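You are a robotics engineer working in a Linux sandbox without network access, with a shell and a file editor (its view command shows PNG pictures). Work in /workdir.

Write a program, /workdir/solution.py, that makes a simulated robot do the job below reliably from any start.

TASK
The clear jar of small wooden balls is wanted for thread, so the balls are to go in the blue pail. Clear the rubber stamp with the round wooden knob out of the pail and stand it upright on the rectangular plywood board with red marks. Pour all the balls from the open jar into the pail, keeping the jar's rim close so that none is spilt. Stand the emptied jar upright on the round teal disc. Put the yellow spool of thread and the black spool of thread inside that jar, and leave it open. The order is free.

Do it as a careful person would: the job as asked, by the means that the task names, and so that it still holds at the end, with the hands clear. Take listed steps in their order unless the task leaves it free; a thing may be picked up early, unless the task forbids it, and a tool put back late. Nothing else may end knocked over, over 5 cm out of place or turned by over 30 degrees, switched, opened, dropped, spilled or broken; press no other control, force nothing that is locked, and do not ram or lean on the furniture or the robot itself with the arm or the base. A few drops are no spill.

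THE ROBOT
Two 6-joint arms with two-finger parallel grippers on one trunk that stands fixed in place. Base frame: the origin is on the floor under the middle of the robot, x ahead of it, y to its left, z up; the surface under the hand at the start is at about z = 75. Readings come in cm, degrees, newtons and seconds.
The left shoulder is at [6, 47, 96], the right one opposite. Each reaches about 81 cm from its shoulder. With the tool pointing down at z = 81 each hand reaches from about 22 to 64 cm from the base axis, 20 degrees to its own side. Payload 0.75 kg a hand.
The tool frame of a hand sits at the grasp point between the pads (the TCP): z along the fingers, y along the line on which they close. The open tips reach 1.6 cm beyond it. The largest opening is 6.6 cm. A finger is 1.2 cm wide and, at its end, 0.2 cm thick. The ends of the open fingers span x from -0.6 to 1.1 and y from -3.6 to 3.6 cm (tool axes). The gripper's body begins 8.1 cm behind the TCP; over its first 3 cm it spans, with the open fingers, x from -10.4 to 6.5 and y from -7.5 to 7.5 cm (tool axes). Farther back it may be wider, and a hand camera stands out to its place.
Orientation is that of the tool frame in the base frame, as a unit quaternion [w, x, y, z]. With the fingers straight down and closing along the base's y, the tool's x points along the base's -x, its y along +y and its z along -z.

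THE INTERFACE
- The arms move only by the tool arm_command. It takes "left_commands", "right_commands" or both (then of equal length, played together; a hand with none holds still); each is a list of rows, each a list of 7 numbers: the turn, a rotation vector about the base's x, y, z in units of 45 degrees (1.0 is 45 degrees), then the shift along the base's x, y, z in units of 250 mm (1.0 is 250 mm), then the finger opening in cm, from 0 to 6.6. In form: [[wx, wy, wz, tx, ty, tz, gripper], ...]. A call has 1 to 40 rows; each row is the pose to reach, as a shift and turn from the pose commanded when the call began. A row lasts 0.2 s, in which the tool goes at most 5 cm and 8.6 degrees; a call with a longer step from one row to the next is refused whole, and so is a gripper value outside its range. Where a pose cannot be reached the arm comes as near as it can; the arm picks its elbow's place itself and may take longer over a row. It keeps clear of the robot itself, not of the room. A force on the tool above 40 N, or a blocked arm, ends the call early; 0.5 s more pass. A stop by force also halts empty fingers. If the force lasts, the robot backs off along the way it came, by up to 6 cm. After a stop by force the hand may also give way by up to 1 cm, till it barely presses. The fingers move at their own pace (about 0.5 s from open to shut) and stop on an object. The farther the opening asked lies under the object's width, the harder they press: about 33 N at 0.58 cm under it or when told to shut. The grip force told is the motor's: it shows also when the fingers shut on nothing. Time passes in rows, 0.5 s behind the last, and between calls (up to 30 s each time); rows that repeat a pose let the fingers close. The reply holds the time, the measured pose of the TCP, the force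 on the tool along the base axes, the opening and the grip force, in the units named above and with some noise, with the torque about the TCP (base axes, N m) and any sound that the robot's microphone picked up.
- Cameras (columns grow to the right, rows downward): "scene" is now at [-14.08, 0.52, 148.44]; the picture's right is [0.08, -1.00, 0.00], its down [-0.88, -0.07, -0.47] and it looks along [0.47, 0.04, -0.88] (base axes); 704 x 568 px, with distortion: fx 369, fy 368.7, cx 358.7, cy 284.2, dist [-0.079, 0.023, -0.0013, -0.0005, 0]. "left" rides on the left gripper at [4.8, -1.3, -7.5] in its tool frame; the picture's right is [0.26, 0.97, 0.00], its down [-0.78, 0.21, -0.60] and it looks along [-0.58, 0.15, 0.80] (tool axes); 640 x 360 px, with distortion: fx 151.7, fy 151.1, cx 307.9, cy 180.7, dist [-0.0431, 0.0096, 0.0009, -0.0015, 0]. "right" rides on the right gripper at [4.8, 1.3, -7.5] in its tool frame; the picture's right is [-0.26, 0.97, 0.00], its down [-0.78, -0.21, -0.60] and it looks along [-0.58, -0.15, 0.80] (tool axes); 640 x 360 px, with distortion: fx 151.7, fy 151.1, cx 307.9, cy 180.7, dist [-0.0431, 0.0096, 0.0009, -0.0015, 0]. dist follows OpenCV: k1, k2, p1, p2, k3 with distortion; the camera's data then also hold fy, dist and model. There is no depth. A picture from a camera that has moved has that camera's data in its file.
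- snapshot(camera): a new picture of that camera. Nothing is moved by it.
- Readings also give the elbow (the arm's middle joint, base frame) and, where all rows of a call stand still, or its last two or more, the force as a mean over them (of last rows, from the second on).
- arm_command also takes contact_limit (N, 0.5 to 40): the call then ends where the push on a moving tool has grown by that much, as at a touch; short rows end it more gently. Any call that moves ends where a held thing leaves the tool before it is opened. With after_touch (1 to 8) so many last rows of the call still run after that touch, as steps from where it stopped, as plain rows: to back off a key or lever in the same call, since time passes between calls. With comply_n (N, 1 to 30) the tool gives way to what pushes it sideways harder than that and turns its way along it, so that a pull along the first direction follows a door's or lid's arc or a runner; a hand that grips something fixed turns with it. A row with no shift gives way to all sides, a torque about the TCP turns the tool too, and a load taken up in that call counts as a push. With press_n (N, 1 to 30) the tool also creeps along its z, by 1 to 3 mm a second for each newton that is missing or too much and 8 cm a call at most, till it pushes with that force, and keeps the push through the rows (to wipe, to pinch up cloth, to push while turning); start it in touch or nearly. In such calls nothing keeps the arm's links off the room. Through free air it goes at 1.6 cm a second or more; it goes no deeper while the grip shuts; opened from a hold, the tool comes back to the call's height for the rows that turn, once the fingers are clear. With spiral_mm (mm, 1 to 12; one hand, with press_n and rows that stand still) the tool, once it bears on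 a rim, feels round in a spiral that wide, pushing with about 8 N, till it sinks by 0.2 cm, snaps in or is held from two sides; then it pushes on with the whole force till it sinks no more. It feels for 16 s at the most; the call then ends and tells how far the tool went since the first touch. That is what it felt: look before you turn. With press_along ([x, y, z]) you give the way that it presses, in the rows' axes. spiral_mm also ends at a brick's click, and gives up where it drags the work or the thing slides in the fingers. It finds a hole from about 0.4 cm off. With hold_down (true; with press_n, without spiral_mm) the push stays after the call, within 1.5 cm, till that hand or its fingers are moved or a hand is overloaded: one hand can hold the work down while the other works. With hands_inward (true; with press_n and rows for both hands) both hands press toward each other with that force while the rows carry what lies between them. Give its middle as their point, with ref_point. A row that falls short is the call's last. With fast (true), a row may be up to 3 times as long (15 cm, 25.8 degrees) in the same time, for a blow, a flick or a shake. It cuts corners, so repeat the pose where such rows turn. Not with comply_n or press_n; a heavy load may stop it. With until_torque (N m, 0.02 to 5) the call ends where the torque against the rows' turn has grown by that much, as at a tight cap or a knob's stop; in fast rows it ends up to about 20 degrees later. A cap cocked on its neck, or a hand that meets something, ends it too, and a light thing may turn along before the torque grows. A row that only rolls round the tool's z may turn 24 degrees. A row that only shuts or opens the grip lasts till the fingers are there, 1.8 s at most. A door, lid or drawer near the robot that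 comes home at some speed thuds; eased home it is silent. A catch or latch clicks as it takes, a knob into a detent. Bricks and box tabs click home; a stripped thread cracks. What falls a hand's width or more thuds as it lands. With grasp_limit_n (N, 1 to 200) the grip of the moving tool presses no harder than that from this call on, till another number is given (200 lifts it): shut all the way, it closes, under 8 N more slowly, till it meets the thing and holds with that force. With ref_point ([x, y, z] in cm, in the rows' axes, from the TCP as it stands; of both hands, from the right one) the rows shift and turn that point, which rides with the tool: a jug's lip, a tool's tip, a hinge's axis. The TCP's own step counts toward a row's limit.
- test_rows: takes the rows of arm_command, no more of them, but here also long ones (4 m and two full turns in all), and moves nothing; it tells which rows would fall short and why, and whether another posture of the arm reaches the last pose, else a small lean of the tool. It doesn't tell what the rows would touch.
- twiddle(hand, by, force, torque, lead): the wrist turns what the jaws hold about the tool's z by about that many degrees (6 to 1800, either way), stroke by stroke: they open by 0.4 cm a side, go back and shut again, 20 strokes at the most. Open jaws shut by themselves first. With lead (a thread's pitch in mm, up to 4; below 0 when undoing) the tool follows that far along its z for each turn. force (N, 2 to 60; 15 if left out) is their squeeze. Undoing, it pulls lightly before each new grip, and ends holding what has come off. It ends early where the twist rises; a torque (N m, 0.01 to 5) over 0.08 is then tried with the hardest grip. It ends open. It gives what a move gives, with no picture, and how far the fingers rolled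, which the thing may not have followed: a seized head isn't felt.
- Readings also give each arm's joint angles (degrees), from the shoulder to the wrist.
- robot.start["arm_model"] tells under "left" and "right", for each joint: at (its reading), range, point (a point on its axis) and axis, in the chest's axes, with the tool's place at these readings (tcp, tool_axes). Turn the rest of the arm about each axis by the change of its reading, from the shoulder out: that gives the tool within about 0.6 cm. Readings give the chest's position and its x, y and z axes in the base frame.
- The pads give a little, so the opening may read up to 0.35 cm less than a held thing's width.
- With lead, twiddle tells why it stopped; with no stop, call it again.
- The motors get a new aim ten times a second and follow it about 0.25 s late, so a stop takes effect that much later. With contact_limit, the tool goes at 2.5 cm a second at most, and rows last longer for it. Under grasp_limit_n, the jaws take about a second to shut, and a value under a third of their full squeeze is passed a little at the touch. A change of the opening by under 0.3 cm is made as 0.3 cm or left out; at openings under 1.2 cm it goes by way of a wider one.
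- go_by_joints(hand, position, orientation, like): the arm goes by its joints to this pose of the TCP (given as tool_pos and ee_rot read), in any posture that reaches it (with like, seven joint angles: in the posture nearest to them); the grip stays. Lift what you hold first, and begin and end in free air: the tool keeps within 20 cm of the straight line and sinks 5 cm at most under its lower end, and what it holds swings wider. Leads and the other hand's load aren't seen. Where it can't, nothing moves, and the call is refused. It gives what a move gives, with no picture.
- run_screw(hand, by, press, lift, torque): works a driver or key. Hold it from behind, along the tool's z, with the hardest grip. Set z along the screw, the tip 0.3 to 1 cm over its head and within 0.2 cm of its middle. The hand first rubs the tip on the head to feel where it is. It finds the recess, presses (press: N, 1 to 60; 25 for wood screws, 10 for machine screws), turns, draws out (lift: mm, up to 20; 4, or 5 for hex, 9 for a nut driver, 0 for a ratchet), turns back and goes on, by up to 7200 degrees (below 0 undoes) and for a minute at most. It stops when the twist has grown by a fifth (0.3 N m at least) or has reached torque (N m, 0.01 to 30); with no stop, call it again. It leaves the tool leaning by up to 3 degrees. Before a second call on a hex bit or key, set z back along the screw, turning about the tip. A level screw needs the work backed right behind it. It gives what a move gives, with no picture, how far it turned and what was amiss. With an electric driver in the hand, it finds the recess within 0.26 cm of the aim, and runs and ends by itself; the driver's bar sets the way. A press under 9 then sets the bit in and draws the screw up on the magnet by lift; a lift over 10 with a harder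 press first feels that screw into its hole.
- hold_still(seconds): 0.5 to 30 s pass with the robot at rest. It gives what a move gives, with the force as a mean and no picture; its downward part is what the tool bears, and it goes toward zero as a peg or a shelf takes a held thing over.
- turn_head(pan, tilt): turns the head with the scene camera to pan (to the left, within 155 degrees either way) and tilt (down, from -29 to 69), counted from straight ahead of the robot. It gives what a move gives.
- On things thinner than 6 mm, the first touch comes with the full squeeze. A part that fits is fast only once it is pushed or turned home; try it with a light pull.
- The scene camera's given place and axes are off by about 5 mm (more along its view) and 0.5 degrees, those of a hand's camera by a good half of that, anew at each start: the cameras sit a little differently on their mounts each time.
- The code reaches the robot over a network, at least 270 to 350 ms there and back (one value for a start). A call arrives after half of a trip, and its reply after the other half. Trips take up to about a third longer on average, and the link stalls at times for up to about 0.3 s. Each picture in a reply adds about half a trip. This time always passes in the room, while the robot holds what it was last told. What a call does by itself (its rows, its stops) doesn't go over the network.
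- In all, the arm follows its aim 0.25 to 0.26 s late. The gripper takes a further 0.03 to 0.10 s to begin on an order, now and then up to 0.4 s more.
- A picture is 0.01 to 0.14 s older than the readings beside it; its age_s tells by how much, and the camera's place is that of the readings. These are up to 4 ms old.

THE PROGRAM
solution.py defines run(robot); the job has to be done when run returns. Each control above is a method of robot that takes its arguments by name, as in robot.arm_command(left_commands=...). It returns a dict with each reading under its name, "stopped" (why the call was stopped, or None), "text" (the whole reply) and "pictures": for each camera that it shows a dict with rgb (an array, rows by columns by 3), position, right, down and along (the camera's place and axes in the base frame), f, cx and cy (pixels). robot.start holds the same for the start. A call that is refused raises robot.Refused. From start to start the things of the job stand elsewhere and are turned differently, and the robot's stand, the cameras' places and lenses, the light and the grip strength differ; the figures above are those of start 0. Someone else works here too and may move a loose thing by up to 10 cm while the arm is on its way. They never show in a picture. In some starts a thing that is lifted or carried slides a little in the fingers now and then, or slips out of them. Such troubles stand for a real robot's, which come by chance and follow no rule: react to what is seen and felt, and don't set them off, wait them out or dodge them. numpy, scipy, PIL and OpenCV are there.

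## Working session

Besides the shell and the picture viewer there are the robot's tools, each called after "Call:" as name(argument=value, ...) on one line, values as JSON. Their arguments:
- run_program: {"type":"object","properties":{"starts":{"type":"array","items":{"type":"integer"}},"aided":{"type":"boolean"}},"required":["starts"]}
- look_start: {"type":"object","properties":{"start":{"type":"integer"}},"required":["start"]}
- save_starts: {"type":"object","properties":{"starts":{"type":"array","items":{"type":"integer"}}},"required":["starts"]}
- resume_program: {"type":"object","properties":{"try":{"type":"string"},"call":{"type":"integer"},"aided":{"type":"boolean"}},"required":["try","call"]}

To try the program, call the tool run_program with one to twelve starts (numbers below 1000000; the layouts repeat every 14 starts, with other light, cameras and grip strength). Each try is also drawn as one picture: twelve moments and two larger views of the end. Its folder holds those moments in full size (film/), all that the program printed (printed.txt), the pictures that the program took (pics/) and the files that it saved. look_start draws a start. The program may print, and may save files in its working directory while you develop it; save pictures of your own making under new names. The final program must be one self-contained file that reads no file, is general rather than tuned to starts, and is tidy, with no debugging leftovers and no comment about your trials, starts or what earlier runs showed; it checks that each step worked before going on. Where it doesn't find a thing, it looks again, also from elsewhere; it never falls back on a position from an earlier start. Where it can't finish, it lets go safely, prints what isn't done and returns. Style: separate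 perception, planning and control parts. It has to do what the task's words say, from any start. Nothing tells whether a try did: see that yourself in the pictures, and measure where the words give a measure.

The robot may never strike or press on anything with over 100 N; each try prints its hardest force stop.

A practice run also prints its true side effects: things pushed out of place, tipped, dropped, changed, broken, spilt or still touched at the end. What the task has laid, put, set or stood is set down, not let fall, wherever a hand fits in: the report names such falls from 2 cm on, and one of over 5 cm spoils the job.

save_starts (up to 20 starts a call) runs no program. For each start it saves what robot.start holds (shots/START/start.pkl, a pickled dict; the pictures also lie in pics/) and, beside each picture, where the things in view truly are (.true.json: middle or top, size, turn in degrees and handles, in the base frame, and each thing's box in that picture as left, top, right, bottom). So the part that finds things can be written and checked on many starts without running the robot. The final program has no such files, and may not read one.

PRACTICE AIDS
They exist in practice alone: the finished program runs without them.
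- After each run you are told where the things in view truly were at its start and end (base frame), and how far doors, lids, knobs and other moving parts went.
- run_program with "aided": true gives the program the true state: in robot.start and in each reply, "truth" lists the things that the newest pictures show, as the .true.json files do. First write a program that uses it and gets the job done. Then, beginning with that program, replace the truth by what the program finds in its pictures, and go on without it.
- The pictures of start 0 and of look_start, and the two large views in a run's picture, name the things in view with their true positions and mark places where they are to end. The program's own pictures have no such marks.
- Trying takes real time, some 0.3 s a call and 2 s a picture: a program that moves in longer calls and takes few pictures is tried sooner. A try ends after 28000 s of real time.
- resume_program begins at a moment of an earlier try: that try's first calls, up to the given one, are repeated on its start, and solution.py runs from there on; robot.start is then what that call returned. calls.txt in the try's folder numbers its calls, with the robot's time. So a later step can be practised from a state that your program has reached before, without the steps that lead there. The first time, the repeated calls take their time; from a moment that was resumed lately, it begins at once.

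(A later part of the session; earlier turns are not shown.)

```bash
cd /workdir && wc -l src/* && cat src/a_common.py && cat dev/build.sh dev/tail.py dev/rec.py
```

```text
  108 src/a_common.py
  499 src/b_perception.py
  216 src/c_planning.py
  197 src/d_control.py
  332 src/e_job.py
 1352 total
"""Empty the jar of wooden balls into the pail and keep the two thread spools in it.

Lengths are in cm and angles in degrees unless noted. Places are given in the frame in which
the head camera sees the table; each hand finds its own pose in that frame from its camera.
"""
from collections import namedtuple

import cv2
import numpy as np
from scipy.ndimage import gaussian_filter1d
from scipy.optimize import least_squares
from scipy.spatial.transform import Rotation

# Sizes of the things.
TABLE = 75.0
PAIL_RADIUS, PAIL_FOOT_RADIUS, PAIL_HEIGHT, PAIL_FLOOR = 9.55, 7.7, 17.0, 0.4
KNOB_RADIUS, KNOB_HEIGHT, STAMP_RADIUS = 1.6, 6.2, 3.5
BOARD_LENGTH, BOARD_WIDTH, BOARD_HEIGHT = 16.0, 8.0, 0.6
DISC_RADIUS, DISC_HEIGHT = 4.5, 0.5
JAR_RADIUS, JAR_SHOULDER, JAR_HEIGHT, NECK_RADIUS, MOUTH_RADIUS = 2.88, 6.3, 8.0, 2.5, 2.28
SPOOL_RADIUS, SPOOL_HEIGHT, THREAD_RADIUS = 1.4, 4.3, 1.25
RIM = TABLE + PAIL_HEIGHT

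# The gripper, in tool axes.
OPEN = 6.6
TIP = 1.6
PAD_X = 0.3

UP = np.array([0.0, 0.0, 1.0])


class Setback(Exception):
    """A step did not go as planned; it can be tried again after a new look."""


# ======================================================================================
# Geometry
# ======================================================================================

class Pose(namedtuple("Pose", "p R")):
    """A frame: origin p, and axes as the columns of R."""

    def to_world(self, points):
        return np.asarray(points, float) @ self.R.T + self.p

    def to_local(self, points):
        return (np.asarray(points, float) - self.p) @ self.R

    def carry(self, other):
        return Pose(self.to_world(other.p), self.R @ other.R)

    def inverse(self):
        return Pose(-self.p @ self.R, self.R.T)

    def shifted(self, shift):
        return Pose(self.p + shift, self.R)

    def blend(self, other, share):
        return Pose(self.p + share * (other.p - self.p),
                    turn(share * turn_of(other.R @ self.R.T)) @ self.R)


def turn(vector):
    """Rotation matrix of a rotation vector in radians."""
    return cv2.Rodrigues(np.asarray(vector, float))[0]


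def turn_of(matrix):
    return Rotation.from_matrix(matrix).as_rotvec()


def unit(vector):
    return vector / np.maximum(np.linalg.norm(vector, axis=-1, keepdims=True), 1e-9)


def square_to(direction):
    """Two unit vectors at right angles to a direction and to each other."""
    first = unit(np.cross(direction, [0.8, 0.6, 0.1]))
    return np.array([first, np.cross(direction, first)])


def at_height(place, z):
    return np.array([place[0], place[1], z])


def flat_distance(a, b):
    return float(np.hypot(a[0] - b[0], a[1] - b[1]))


def ring(radius, z=0.0, count=12, span=(0, 360)):
    angles = np.radians(span[0] + (span[1] - span[0]) * (np.arange(count) + 0.5) / count)
    return np.column_stack([radius * np.cos(angles), radius * np.sin(angles), np.full(count, z)])


def lattice(*axes):
    return np.stack(np.meshgrid(*axes, indexing="ij"), -1).reshape(-1, len(axes))


def finger_points(opening, length=9.5, step=1.0):
    """Edges of the two wedge-shaped fingers, in tool axes."""
    points = []
    for back in np.arange(0.0, length + 1e-6, step):
        half = 0.55 + 0.28 * min(back, 7.0)
        for out in (0.05 * back, 0.1 + 0.39 * min(back, 6.6)):
            points += [(PAD_X + a * half, b * (opening / 2 + out), TIP - back)
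                       for a in (-1, 0, 1) for b in (-1, 1)]
    return np.array(points)

#!/bin/bash
cd /workdir
if [ "$1" = final ]; then cat src/[a-e]_*.py > solution.py; else cat src/[a-e]_*.py dev/tail.py $1 > solution.py; fi
python3 -m py_compile solution.py && wc -l solution.py


# ---- development only ----
import pickle as _pickle, time as _time, traceback as _tb, sys as _sys
np.set_printoptions(suppress=True, linewidth=220, precision=2)
_LOG, _VIEWS = [], []
_TRACE = open("trace.txt", "w")
_print = print
def _trace(*a): _print(*a, file=_TRACE, flush=True)
def print(*a, **k): _trace(*a); _print(*a)
def note(*a): _trace("   .", *a)
def _caller():
    f = _sys._getframe(2); names = []
    while f:
        n = f.f_code.co_name
        if f.f_code.co_filename == _caller.__code__.co_filename and not n.startswith(("_", "<")) and n not in ("run", "call", "command", "move"): names.append(n)
        f = f.f_back
    return "/".join(names[::-1][-3:])
class _Rec:
    def __init__(s, robot): s._r = robot; s.start = robot.start; s.Refused = robot.Refused; s.n = 0
    def __getattr__(s, name):
        fn = getattr(s._r, name)
        def call(**kw):
            rep = fn(**kw); s.n += 1
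            _LOG.append((name, kw, rep, _caller()))
            if name == "snapshot": _trace(f"#{s.n} {_caller()} snapshot {kw['camera']}")
            else:
                h = kw.get("hand") or ("left" if "left_commands" in kw else "right")
                rows = kw.get(h + "_commands")
                last = f"{len(rows)} rows d{np.array(rows[-1][3:6])*25} g{rows[-1][6]:.1f}" if rows else name
                extra = [k for k in rep if "out of reach" in k] + ([rep["stopped"]] if rep["stopped"] else []) + [f"{k}={rep[k]}" for k in rep if "sound" in k or "hear" in k]
                _trace(f"#{s.n} t{rep['t']:.0f} {_caller()} {h[0]} {last} -> {np.array(rep[h+'_tool_pos'])} F{np.array(rep[h+'_force']).round(0)} w{rep[h+'_gripper_width']}", *extra)
            return rep
        return call
_look = Arm.look
def _dbg_look(self, *a, **k):
    old = self.error.copy()
    v = _look(self, *a, **k)
    if hasattr(v, "matches") or (a and a[0] is not None): note("located", np.degrees(self.error[:3]), self.error[3:], "matches", getattr(v, "matches", None), "" if (old != self.error).any() else "FAILED")
    _VIEWS.append(dict(n=self.robot.n, hand=self.hand, pose=tuple(v.pose), tool=tuple(self.pose), table=v.table, width=self.width, hidden=np.packbits(v.hidden), error=self.error.copy(), held=None if not self.held else tuple(self.held)))
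    return v
Arm.look = _dbg_look
_run = run
def run(robot):
    t0 = _time.time()
    try:
        _run(_Rec(robot))
    except Exception:
        print(_tb.format_exc()[-900:])
    finally:
        start = {k: v for k, v in robot.start.items()}
        slim = [(n, kw, {k: ({c: {a: b for a, b in p.items() if a != "rgb"} for c, p in v.items()} if k == "pictures" else v) for k, v in rep.items()}, c) for n, kw, rep, c in _LOG]
        _pickle.dump(dict(start=start, log=slim, views=_VIEWS), open("log.pkl", "wb"))
        print("calls", len(_LOG), "real %.0f s" % (_time.time() - t0), "cpu %.0f s" % _time.process_time())
ATTEMPTS = 3
import pickle,glob,os,re,sys,json
import numpy as np
def load_src(g,files=('a_common.py','b_perception.py','c_planning.py','d_control.py')):
    exec(''.join(open('/workdir/src/'+f).read() for f in files),g)
class Run:
    def __init__(s,path,g):
        s.g=g; s.path=path; s.d=pickle.load(open(path+'/log.pkl','rb'))
        files=sorted(f for f in glob.glob(path+'/pics/*.png') if not os.path.basename(f).startswith('000'))
        snaps=[i+1 for i,l in enumerate(s.d['log']) if l[0]=='snapshot']
        s.files=dict(zip(snaps,files)); s.views={v['n']:v for v in s.d['views']}
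    def caller(s,n): return s.d['log'][n-1][3]
    def view(s,n):
        import cv2
        g=s.g; name,kw,rep,c=s.d['log'][n-1]; pic=dict(rep['pictures'][kw['camera']]); pic['rgb']=cv2.imread(s.files[n])[...,::-1].copy()
        v=g['View'](pic); v.file=s.files[n]
        if n in s.views:
            r=s.views[n]; v.pose=g['Pose'](*r['pose']); v.tool=g['Pose'](*r['tool']); v.table=r['table']; v.width=r['width']; v.held=r['held']; v.error=r['error']
            v.hidden=np.unpackbits(r['hidden']).reshape(v.hidden.shape)
        else: v.table=g['table_colour'](v)
        return v
    def find(s,pat): return [n for n in s.files if re.search(pat,s.caller(n))]
```

```bash
cd /workdir && cat src/b_perception.py
```

```text
# ======================================================================================
# Perception
# ======================================================================================

# A colour is (brightness, red over green, green over blue) in logs, relative to the table top.
Colour = namedtuple("Colour", "mean spread")
TEAL = Colour((0.2, -0.42, -0.19), (0.6, 0.12, 0.12))
WHITE = Colour((0.55, -0.13, -0.16), (0.3, 0.12, 0.12))
PLYWOOD = Colour((0.2, 0.04, 0.11), (0.4, 0.1, 0.12))
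RED = Colour((-0.14, 0.42, 0.08), (0.5, 0.17, 0.18))
BALLS = Colour((-0.6, 0.02, 0.12), (0.45, 0.1, 0.14))
THREADS = {"yellow": Colour((-0.4, 0.02, 0.95), (0.6, 0.15, 0.45)),
           "black": Colour((-1.5, -0.09, -0.24), (0.55, 0.2, 0.25))}

# Weights of red, green and blue that make an outline stand out.
BRIGHTNESS = np.array([1, 1, 1]) / 3
BLUENESS = np.array([-1.0, 0.4, 0.6])
WARMTH = np.array([1.0, -0.5, -0.15])
YELLOWNESS = np.array([0.5, 0.5, -0.6])
WHITENESS = np.array([0.0, 0.0, 1.0])

WORK_ZONE = ((22.0, 66.0), (-52.0, 52.0))
MAP_ZONE = ((22.0, 88.0), (-60.0, 54.0))

Circle = namedtuple("Circle", "centre scale support")


class View:
    """One picture with its camera model."""

    def __init__(self, picture):
        self.rgb = picture["rgb"].astype(np.float32)
        left, _, right = np.linalg.svd(
            np.column_stack([picture["right"], picture["down"], picture["along"]]))
        self.pose = Pose(np.array(picture["position"], float), left @ right)
        self.matrix = np.array([[picture["f"], 0, picture["cx"]],
                                [0, picture.get("fy", picture["f"]), picture["cy"]], [0, 0, 1.0]])
        self.distortion = np.array(picture.get("dist", np.zeros(5)), float)
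        self.hidden = np.zeros(self.rgb.shape[:2], np.uint8)
        self.table = None

    def project(self, points, pose=None):
        local = (pose or self.pose).to_local(points)
        depth = np.maximum(local[..., 2], 1e-3)
        x, y = np.clip(local[..., 0] / depth, -4, 4), np.clip(local[..., 1] / depth, -4, 4)
        k1, k2, p1, p2, k3 = self.distortion
        r2 = np.minimum(x * x + y * y, 8.0)
        gain = 1 + r2 * (k1 + r2 * (k2 + r2 * k3))
        u = x * gain + 2 * p1 * x * y + p2 * (r2 + 2 * x * x)
        v = y * gain + 2 * p2 * x * y + p1 * (r2 + 2 * y * y)
        pixels = np.stack([u, v], -1) * self.matrix.diagonal()[:2] + self.matrix[:2, 2]
        return np.where(local[..., 2:] > 0.1, pixels, -1e4)

    def rays(self, pixels):
        """Unit sight lines in the camera's own axes."""
        flat = cv2.undistortPointsIter(np.asarray(pixels, float).reshape(-1, 1, 2), self.matrix,
                                       self.distortion, None, None, (3, 20, 1e-6)).reshape(-1, 2)
        return unit(np.column_stack([flat, np.ones(len(flat))])).reshape(*pixels.shape[:-1], 3)

    def sample(self, image, points):
        """Values of a one-channel image at points in space; NaN where the picture has none."""
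        pixels = self.project(points).astype(np.float32)
        count = pixels.size // 2
        padded = np.resize(pixels, (-(-count // 1024), 1024, 2))
        image = np.where(self.hidden, np.nan, image).astype(np.float32)
        values = cv2.remap(image, padded, None, cv2.INTER_LINEAR, borderValue=np.nan)
        return values.ravel()[:count].reshape(pixels.shape[:-1])

    def hide(self, points):
        """Ignore the part of the picture that a convex body covers."""
        hull = cv2.convexHull(np.round(self.project(points)).astype(np.int32))
        cv2.fillConvexPoly(self.hidden, hull, 1)
        cv2.polylines(self.hidden, [hull], True, 1, 5)

    def channel(self, weights):
        return (self.rgb / self.table) @ weights

    def tint(self):
        logs = np.log((self.rgb + 8) / (self.table + 8))
        return np.dstack([logs.mean(2), logs[..., 0] - logs[..., 1], logs[..., 1] - logs[..., 2]])

    def likeness(self, colour):
        return np.exp(-0.5 * (((self.tint() - colour.mean) / colour.spread) ** 2).sum(2))


def table_colour(view):
    """Colour of the bare table top in this camera, the reference for all other colours."""
    points = lattice(np.arange(32, 58, 0.7), np.arange(-45, 45, 0.7), [TABLE])
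    seen = np.column_stack([view.sample(view.rgb[..., k], points) for k in range(3)])
    seen = seen[np.isfinite(seen).all(1)]
    seen = seen[(seen[:, 0] > seen[:, 2]) & (seen.sum(1) > 150)]
    if len(seen) < 100:
        raise Setback("the table is not in view")
    return np.median(seen, axis=0)


def seen_mean(values, least=0.4):
    """Mean over the last axis of what is in view; NaN if too little of it is."""
    seen = np.isfinite(values)
    count = seen.sum(-1)
    total = np.where(seen, values, 0).sum(-1) / np.maximum(count, 1)
    return np.where(count >= least * values.shape[-1], total, np.nan)


def around(place, reach):
    return (place[0] - reach, place[0] + reach), (place[1] - reach, place[1] + reach)


class Spots:
    """Candidate places on a level, each with axes (toward the camera, sideways, up)."""

    def __init__(self, view, zone, step, z):
        self.view = view
        self.places = lattice(np.arange(*zone[0], step), np.arange(*zone[1], step), [z])
        toward = unit((view.pose.p - self.places) * [1, 1, 0] + 1e-6 * np.array([1, 0, 0]))
        self.axes = np.stack([toward, np.cross(UP, toward), np.broadcast_to(UP, toward.shape)], 1)

    def sample(self, image, pattern):
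        return self.view.sample(image, self.places[:, None] + np.asarray(pattern) @ self.axes)

    def mean(self, image, pattern):
        return seen_mean(self.sample(image, pattern))

    def best(self, score, least):
        score = np.nan_to_num(score, nan=-1.0)
        index = score.argmax()
        self.view.score = score[index]
        return self.places[index] if score[index] >= least else None


def edge_offsets(view, image, points, normals, reach):
    """How far along each normal the image falls most steeply, and by how much."""
    steps = np.linspace(-reach, reach, 41)
    profile = view.sample(image, points[:, None] + steps[:, None] * normals[:, None])
    pixel = np.linalg.norm(points - view.pose.p, axis=1).mean() / view.matrix[0, 0]
    width = max(0.7 * pixel / (steps[1] - steps[0]), 0.7)
    fall = np.nan_to_num(-gaussian_filter1d(profile, width, axis=1, order=1))
    peak = np.clip(fall.argmax(1), 1, len(steps) - 2)
    before, top, after = (fall[np.arange(len(peak)), peak + k] for k in (-1, 0, 1))
    fine = np.clip(0.5 * (after - before) / np.maximum(2 * top - before - after, 1e-9), -1, 1)
    is_peak = (top >= before) & (top >= after) & (before != 0) & (after != 0)
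    return steps[peak] + fine * (steps[1] - steps[0]), np.where(is_peak, 3.5 * width * top, 0.0)


def fit_circle(view, image, centre, radius, reach, contrast, normal=UP, slack=0.1):
    """Fit the outline of a circle that is brighter than its surroundings in the image."""
    plane = square_to(normal)
    spokes = ring(1.0, count=72)[:, :2]
    design = np.column_stack([spokes, np.ones(len(spokes))])
    pixel = np.linalg.norm(centre - view.pose.p) / view.matrix[0, 0]
    size = radius
    for narrowing in (1.0, 0.7, 0.5):
        offsets, strength = edge_offsets(view, image, centre + size * spokes @ plane,
                                         spokes @ plane, max(narrowing * reach, 3 * pixel))
        strong = strength > contrast
        fix = np.zeros(3)
        for tolerance in np.geomspace(max(reach, pixel), 0.6 * pixel, 6):
            weight = strong / (1 + ((offsets - design @ fix) / tolerance) ** 2)
            hold = pixel / (slack * radius)
            fix = np.linalg.lstsq(np.vstack([design * weight[:, None], np.diag([0.1, 0.1, hold])]),
                                  np.r_[offsets * weight, 0, 0, hold * (radius - size)], rcond=None)[0]
        centre, size = centre + fix[:2] @ plane, size + fix[2]
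    support = np.mean(strong & (np.abs(offsets - design @ fix) < pixel))
    return Circle(centre, size / radius, support)


def ranged(view, circle):
    """Centre of a fitted circle of known size, with its distance taken from how large it looks."""
    return view.pose.p + (circle.centre - view.pose.p) / circle.scale


def pail_blue(view):
    return np.clip((-0.15 - view.tint()[..., 1]) / 0.2, 0, 1)


def find_pail(view, zone=WORK_ZONE):
    blue = pail_blue(view)
    spots = Spots(view, zone, 0.7, RIM)
    inside = np.vstack([ring(0.88 * PAIL_RADIUS, count=20), ring(0.6 * PAIL_RADIUS)])
    outside = ring(1.12 * PAIL_RADIUS, count=24, span=(70, 290))
    place = spots.best(spots.mean(blue, inside) - spots.mean(blue, outside), 0.6)
    if place is None:
        return None
    rim = fit_circle(view, view.channel(BLUENESS), place, PAIL_RADIUS, 1.6, 0.15, slack=0.005)
    return at_height(rim.centre, TABLE) if rim.support > 0.25 else None


def find_rim(view, near, reach):
    """Centre of the pail's rim from close above, where its size tells how far away it is."""
    blue = pail_blue(view)
    centres = at_height(near, RIM) + lattice(*[np.arange(-reach, reach, 0.4)] * 2, np.arange(-3, 3.1, 0.4))
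    inside, outside = (view.sample(blue, centres[:, None] + ring(PAIL_RADIUS + k, count=36))
                       for k in (-0.4, 0.4))
    score = np.nan_to_num(inside - outside).mean(1)
    view.score = score.max()
    if score.max() < 0.3:
        return None
    return ranged(view, fit_circle(view, blue, centres[score.argmax()], PAIL_RADIUS, 0.6, 0.3))


def find_disc(view, zone=WORK_ZONE):
    teal = view.likeness(TEAL)
    spots = Spots(view, zone, 0.5, TABLE + DISC_HEIGHT)
    inside = ring(DISC_RADIUS - 0.6, count=20)
    outside = ring(DISC_RADIUS + 0.8, count=20)
    place = spots.best(spots.mean(teal, inside) - spots.mean(teal, outside), 0.45)
    if place is None:
        return None
    edge = fit_disc(view, place, slack=0.02)
    return edge.centre if edge.support > 0.4 else None


def fit_disc(view, centre, slack=0.1):
    return fit_circle(view, view.channel(BLUENESS), centre, DISC_RADIUS, 0.9, 0.15, slack=slack)


def find_board(view, zone=WORK_ZONE):
    """Middle of the plywood board: found by its red marks, then placed by its four edges."""
    red = view.likeness(RED)
    spots = Spots(view, zone, 0.6, TABLE + BOARD_HEIGHT)
    marks = spots.mean(red, np.vstack([ring(0.7, count=5), ring(1.4, count=9), ring(2.1)]))
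    wood = spots.mean(view.likeness(PLYWOOD), ring(3.4, count=16))
    place = spots.best(np.sqrt(np.minimum(marks, 0.4) * wood), 0.25)
    if place is None:
        return None
    yellow = view.channel(YELLOWNESS)
    ends = lattice([-BOARD_LENGTH / 2, BOARD_LENGTH / 2], np.linspace(-3, 3, 7), [0])
    sides = lattice(np.linspace(-7, 7, 12), [-BOARD_WIDTH / 2, BOARD_WIDTH / 2], [0])
    border = np.vstack([ends, sides])
    outward = np.sign(np.vstack([ends * [1, 0, 0], sides * [0, 1, 0]]))
    yaw = 0.0
    for reach, step, yaws, margin in ((2.0, 0.5, np.arange(0, 180, 6), 0.7),
                                      (0.6, 0.15, np.arange(-4, 5), 0.3)):
        places = place + lattice(*[np.arange(-reach, reach + 1e-6, step)] * 2, [0])
        turns = np.array([turn(np.radians(yaw + extra) * UP).T for extra in yaws])
        inner, outer = (view.sample(yellow, places[:, None, None] + (border + k * outward) @ turns)
                        for k in (-margin, margin))
        contrast = np.nan_to_num(np.clip(inner - outer, -0.2, 0.2)).mean(-1)
        index = np.unravel_index(contrast.argmax(), contrast.shape)
        place, yaw = places[index[0]], yaw + yaws[index[1]]
    return place


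def find_spool(view, name, zone=WORK_ZONE):
    """Foot of the standing spool with thread of this colour."""
    white, thread = view.likeness(WHITE), view.likeness(THREADS[name])
    spots = Spots(view, zone, 0.3, TABLE)
    top = spots.mean(white, ring(0.9, SPOOL_HEIGHT, 8))
    body = spots.mean(thread, np.vstack([ring(THREAD_RADIUS, z, 3, (-45, 45)) for z in (0.9, 1.8, 2.7)]))
    beside = spots.mean(thread, lattice([0, 1], [-2.0, 2.0], [1.8]))
    place = spots.best(np.sqrt(top * np.maximum(body - beside, 0)), 0.5)
    if place is None:
        return None
    flange = fit_flange(view, place + SPOOL_HEIGHT * UP, slack=0.01)
    return at_height(flange.centre, TABLE) if flange.support > 0.3 else place


def fit_flange(view, centre, slack=0.1):
    return fit_circle(view, view.channel(WHITENESS), centre, SPOOL_RADIUS, 0.7, 0.2, slack=slack)


def find_flange(view, near, reach):
    """The white top of a standing spool, seen from above."""
    white = view.likeness(WHITE)
    spots = Spots(view, around(near, reach), 0.15, near[2])
    dull = spots.mean(white, ring(0.1, count=3)) + spots.mean(white, ring(1.8, count=16))
    place = spots.best(spots.mean(white, ring(0.9)) - dull / 2, 0.25)
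    if place is None:
        return None
    flange = fit_flange(view, place)
    return flange if flange.support > 0.55 else None


def find_full_jar(view, zone=WORK_ZONE):
    """Foot of the jar, by the mottled heap of balls in it."""
    brightness = view.tint()[..., 0]
    spots = Spots(view, zone, 0.4, TABLE)
    heap = np.vstack([ring(2.3, z, 7, (-65, 65)) for z in (1.0, 1.8, 2.6)] + [ring(1.2, 3.0, 7)])
    beside = np.vstack([ring(3.7, 0.0, 7, (-80, 80)), lattice([0], [-3.6, 3.6], [1.5, 3.0])])
    shade = spots.sample(brightness, heap)
    grain = seen_mean(np.abs(shade - spots.sample(brightness, heap + [0.2, 0.4, 0.0])))
    darker = seen_mean(np.clip(spots.sample(brightness, beside) - seen_mean(shade)[:, None], 0, 0.6))
    colour = spots.mean(view.likeness(BALLS), heap)
    return spots.best(colour * darker / 0.6 * np.minimum(grain / 0.1, 1), 0.25)


def fit_jar_sides(view, foot):
    """Refine the jar's foot from the two upright edges of its body, seen from nearby."""
    distance = flat_distance(foot, view.pose.p)
    away = unit((foot - view.pose.p) * [1, 1, 0])
    side = np.cross(UP, away)
    step = 0.03
    across = np.arange(-5.0, 5.0, step)
    points = foot + across[:, None, None] * side + np.linspace(0.8, 4.6, 24)[:, None] * UP
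    image = view.sample(view.channel(BRIGHTNESS), points)
    rise = gaussian_filter1d(image, 2.0, axis=0, order=1) / (gaussian_filter1d(image, 8.0, axis=0) + 0.1)
    rise = np.nan_to_num(np.clip(rise, -0.04, 0.04)).mean(1)
    width = across[None, :] - across[:, None]
    expected = 2 * distance * np.tan(np.arcsin(JAR_RADIUS / distance))
    score = np.where(np.abs(width / expected - 1) < 0.12,
                     np.sqrt(np.outer(np.maximum(-rise, 0), np.maximum(rise, 0))), 0)
    first, second = np.unravel_index(score.argmax(), score.shape)
    view.score = score[first, second]
    if score[first, second] < 0.005:
        return None
    low, high = np.arctan(across[[first, second]] / distance)
    middle = (low + high) / 2
    sight = np.cos(middle) * away + np.sin(middle) * side
    return at_height(view.pose.p + JAR_RADIUS / np.sin((high - low) / 2) * sight, foot[2])


def jar_outline(view, foot):
    """Points on the outline of the standing jar as this camera sees it, and their outward normals."""
    body = foot + np.vstack([ring(JAR_RADIUS, z, 60) for z in np.linspace(0.1, JAR_SHOULDER, 16)]
                            + [ring(NECK_RADIUS, JAR_HEIGHT, 60)])
    sight = unit(body.mean(0) - view.pose.p)
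    plane, rays = square_to(sight), body - view.pose.p
    flat = rays @ plane.T / (rays @ sight)[:, None]
    hull = cv2.convexHull(flat.astype(np.float32), returnPoints=False).ravel()
    loop = np.column_stack([body, flat])[np.r_[hull, hull[0]]]
    length = np.r_[0, np.cumsum(np.linalg.norm(np.diff(loop[:, 3:], axis=0), axis=1))]
    even = np.column_stack([np.interp(np.arange(64) / 64 * length[-1], length, part) for part in loop.T])
    along = unit(np.roll(even[:, 3:], -1, 0) - np.roll(even[:, 3:], 1, 0))
    return even[:, :3], np.column_stack([along[:, 1], -along[:, 0]]) @ plane


def find_clear_jar(view, foot, reach):
    """Foot of the standing jar, by its outline: the glass darkens what lies behind it."""
    brightness = cv2.GaussianBlur(view.tint()[..., 0], (0, 0), 0.5)
    for span in (np.arange(-reach, reach, 0.25), np.arange(-0.5, 0.5, 0.06)):
        outline, normals = jar_outline(view, foot)
        shifts = lattice(span, span, [0])
        inner, outer = (view.sample(brightness, shifts[:, None] + outline + k * normals) for k in (-0.15, 0.15))
        score = np.nan_to_num(np.clip(outer - inner, -0.1, 0.2)).mean(1)
        foot = foot + shifts[score.argmax()]
    view.score = score.max()
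    return foot if score.max() > 0.07 else None


def area_within(view, mask, points):
    """Area in square cm that a mask covers inside the outline of some points, at their distance."""
    hull = cv2.convexHull(view.project(points).astype(np.int32))
    region = cv2.fillConvexPoly(np.zeros_like(view.hidden), hull, 1)
    solid = cv2.morphologyEx(mask * region * (1 - view.hidden), cv2.MORPH_OPEN, np.ones((3, 3)))
    return solid.sum() * (np.linalg.norm(points.mean(0) - view.pose.p) / view.matrix[0, 0]) ** 2


def thread_area(view, foot, name):
    """How much thread of this colour shows inside the standing jar."""
    inside = foot + np.vstack([ring(MOUTH_RADIUS, z) for z in (0.5, JAR_HEIGHT)])
    return area_within(view, view.likeness(THREADS[name]) > 0.3, inside)


def ball_area(view, jar):
    """How much wood shows at the shoulder of the upturned jar, seen against the pail."""
    tint = cv2.GaussianBlur(view.tint(), (0, 0), 1.0)
    wooden = (tint[..., 0] > -0.9) & (tint[..., 1] > -0.15) & (tint[..., 2] > -0.12)
    return area_within(view, wooden, jar.to_world(np.vstack([ring(2.3, z) for z in (4.4, 6.6)])))


def shows_knob(view, near):
    """Whether the knob's round outline is there, against any background."""
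    tint = cv2.GaussianBlur(view.tint() * [1, 3, 3], (0, 0), 0.8)
    sight = unit(view.pose.p - near)
    axes = np.vstack([square_to(sight), sight])
    spokes = ring(1.0, count=40) @ axes
    span = np.arange(-0.77, 0.8, 0.07)
    outlines = near + (lattice(span, span, np.arange(-1.2, 1.3, 0.4)) @ axes)[:, None] + KNOB_RADIUS * spokes

    def change(direction):
        return np.linalg.norm([view.sample(tint[..., k], outlines + 0.1 * direction)
                               - view.sample(tint[..., k], outlines - 0.1 * direction) for k in range(3)], axis=0)

    across, along = change(spokes), change(np.cross(sight, spokes))
    view.score = np.nan_to_num(np.clip((across - 2 * along) / (across + 0.03), -0.3, 1)).mean(1).max()
    return view.score > 0.25


def find_knob(view, near, reach):
    """Centre of the stamp's knob, seen from above against the pail."""
    warm = view.channel(WARMTH)
    spots = Spots(view, around(near, reach), 0.2, near[2])
    inside = spots.mean(warm, np.vstack([ring(0.5, count=4), ring(1.15)]))
    place = spots.best(inside - spots.mean(warm, ring(2.1, count=20)), 0.04)
    if place is None:
        return None
    edge = fit_circle(view, warm, place, KNOB_RADIUS, 0.6, 0.03, unit(view.pose.p - place))
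    return edge if edge.support > 0.4 else None


def find_camera_mount(view, tool):
    """How far the hand camera sits from its stated place, in tool axes, by the open fingertips."""
    points, normals, tangents = [], [], []
    for side in (-1, 1):
        near, far = np.array([0.84, side * 3.32, TIP]), np.array([-0.15, side * 3.32, TIP])
        edges = ((far, near - far, (0, 0, 1), np.linspace(0.25, 0.75, 5)),
                 (far, np.array([-0.27, side * 0.05, -1]), (-1, 0, 0.25), np.linspace(0.3, 2, 8)),
                 (near + [0, side * 0.15, 0], np.array([0.22, side * 0.39, -1]), (1, 0, 0.25),
                  np.linspace(0.3, 2, 8)))
        for start, direction, normal, shares in edges:
            points += [start + share * direction for share in shares]
            normals += [normal] * len(shares)
            tangents += [direction] * len(shares)
    points, normals = tool.to_world(points), unit(np.array(normals)) @ tool.R.T
    along = unit(view.project(points + 0.01 * np.array(tangents) @ tool.R.T) - view.project(points))
    across = np.column_stack([-along[:, 1], along[:, 0]])
    dark = -view.rgb.mean(2)
    shift = np.zeros(3)
    for reach, image, scale in ((1.2, np.maximum(dark, -70), 2.0), (0.8, np.maximum(dark, -70), 1.0),
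                                (0.4, dark, 0.5), (0.3, dark, 0.5)):
        offsets, _ = edge_offsets(view, image, points - shift, normals, reach)
        found = view.project(points - shift + offsets[:, None] * normals)
        fit = least_squares(lambda s: np.r_[((view.project(points - s) - found) * across).sum(1), s],
                            shift, loss="cauchy", f_scale=scale)
        shift = fit.x
    return shift @ tool.R, np.mean(np.abs(fit.fun[:-3]) < 0.7)


def match_table(view, survey, sights, pose, search, least):
    """Points of the table top in the head camera's picture, and the pixels that show them here."""
    def features(rgb):
        logs = np.log(rgb + 12)
        grey = logs.mean(2)
        return np.dstack([grey, 1.2 * (logs[..., 0] - logs[..., 2]), 2.5 * (logs[..., 1] - grey)])

    half = 8
    rays = sights @ pose.R.T
    points = pose.p + rays * ((TABLE + 0.2 - pose.p[2]) / np.minimum(rays[..., 2:], -1e-3))
    valid = rays[..., 2] < -0.2
    for axis, (low, high) in enumerate(MAP_ZONE):
        valid &= (points[..., axis] > low) & (points[..., axis] < high)
    expected = cv2.remap(features(survey.rgb), survey.project(points).astype(np.float32), None,
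                         cv2.INTER_LINEAR)
    expected = cv2.GaussianBlur(expected, (0, 0), 0.7)
    actual = cv2.GaussianBlur(features(view.rgb), (0, 0), 0.8)
    valid = cv2.erode(valid.astype(np.uint8), np.ones((2 * half + 3,) * 2), borderValue=0)
    corners = sum(cv2.cornerMinEigenVal(np.ascontiguousarray(expected[..., k]), 7) for k in range(3))
    corners *= valid * (1 - view.hidden)
    rows, columns = np.nonzero((corners == cv2.dilate(corners, np.ones((7, 7))))
                               & (corners > 0.002 * corners.max()))
    places, pixels = [], []
    for index in np.argsort(-corners[rows, columns])[:400]:
        v, u = rows[index], columns[index]
        top, left = max(0, v - half - search), max(0, u - half - search)
        score = cv2.matchTemplate(actual[top:v + half + search + 1, left:u + half + search + 1],
                                  expected[v - half:v + half + 1, u - half:u + half + 1],
                                  cv2.TM_CCOEFF_NORMED)
        _, peak, _, (a, b) = cv2.minMaxLoc(score)
        if peak > least and 0 < a < score.shape[1] - 1 and 0 < b < score.shape[0] - 1:
            before = np.array([score[b, a - 1], score[b - 1, a]])
            after = np.array([score[b, a + 1], score[b + 1, a]])
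            fine = 0.5 * (after - before) / (2 * peak - before - after + 1e-9)
            places.append(points[v, u])
            pixels.append(np.array([left + a + half, top + b + half]) + fine)
    return np.array(places), np.array(pixels)


def commonest_turn(seen, wanted):
    """The small rotation that brings the most sight lines onto their targets."""
    best, most = np.eye(3), 0.0
    for pair in np.random.default_rng(0).integers(len(seen), size=(200, 2)):
        left, _, right = np.linalg.svd(wanted[pair].T @ seen[pair])
        guess = left @ np.diag([1, 1, np.linalg.det(left @ right)]) @ right
        count = np.exp(-(np.linalg.norm(seen @ guess.T - wanted, axis=1) / 0.02) ** 2).sum()
        if count > most and np.trace(guess) > 2.97:
            best, most = guess, count
    return best


def locate_hand(view, survey, camera_pose, error, spread):
    """The hand's pose error (turn in radians, shift) that lines its picture up with the survey.

    camera_pose maps an error to the camera's pose; error and spread are the prior.
    """
    height, width = view.hidden.shape
    sights = view.rays(lattice(np.arange(height), np.arange(width))[:, ::-1]).reshape(height, width, 3)
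    estimate = error.copy()
    for search, least, scales in ((24, 0.7, (3, 3, 2, 2)), (5, 0.8, (1.5, 1.5, 1, 1)),
                                  (3, 0.8, (1.2, 0.8, 0.8, 0.8))):
        pose = camera_pose(estimate)
        places, pixels = match_table(view, survey, sights, pose, search, least)
        if len(places) < 12:
            return None
        if search > 5:
            rough = commonest_turn(view.rays(pixels) @ pose.R.T, unit(places - pose.p))
            estimate[:3] += turn_of(rough)
            estimate[3:] += pose.p - camera_pose(estimate).p

        def misfit(guess):
            return view.project(places, camera_pose(guess)) - pixels

        for scale in scales:
            weight = 1 / (1 + (misfit(estimate) ** 2).sum(1, keepdims=True) / scale ** 2)
            estimate = least_squares(lambda e: np.r_[(misfit(e) * weight).ravel(), (e - error) / spread],
                                     estimate, method="lm").x
    view.matches = (np.linalg.norm(misfit(estimate), axis=1) < 1.2).sum()
    return estimate if view.matches >= 12 else None
```

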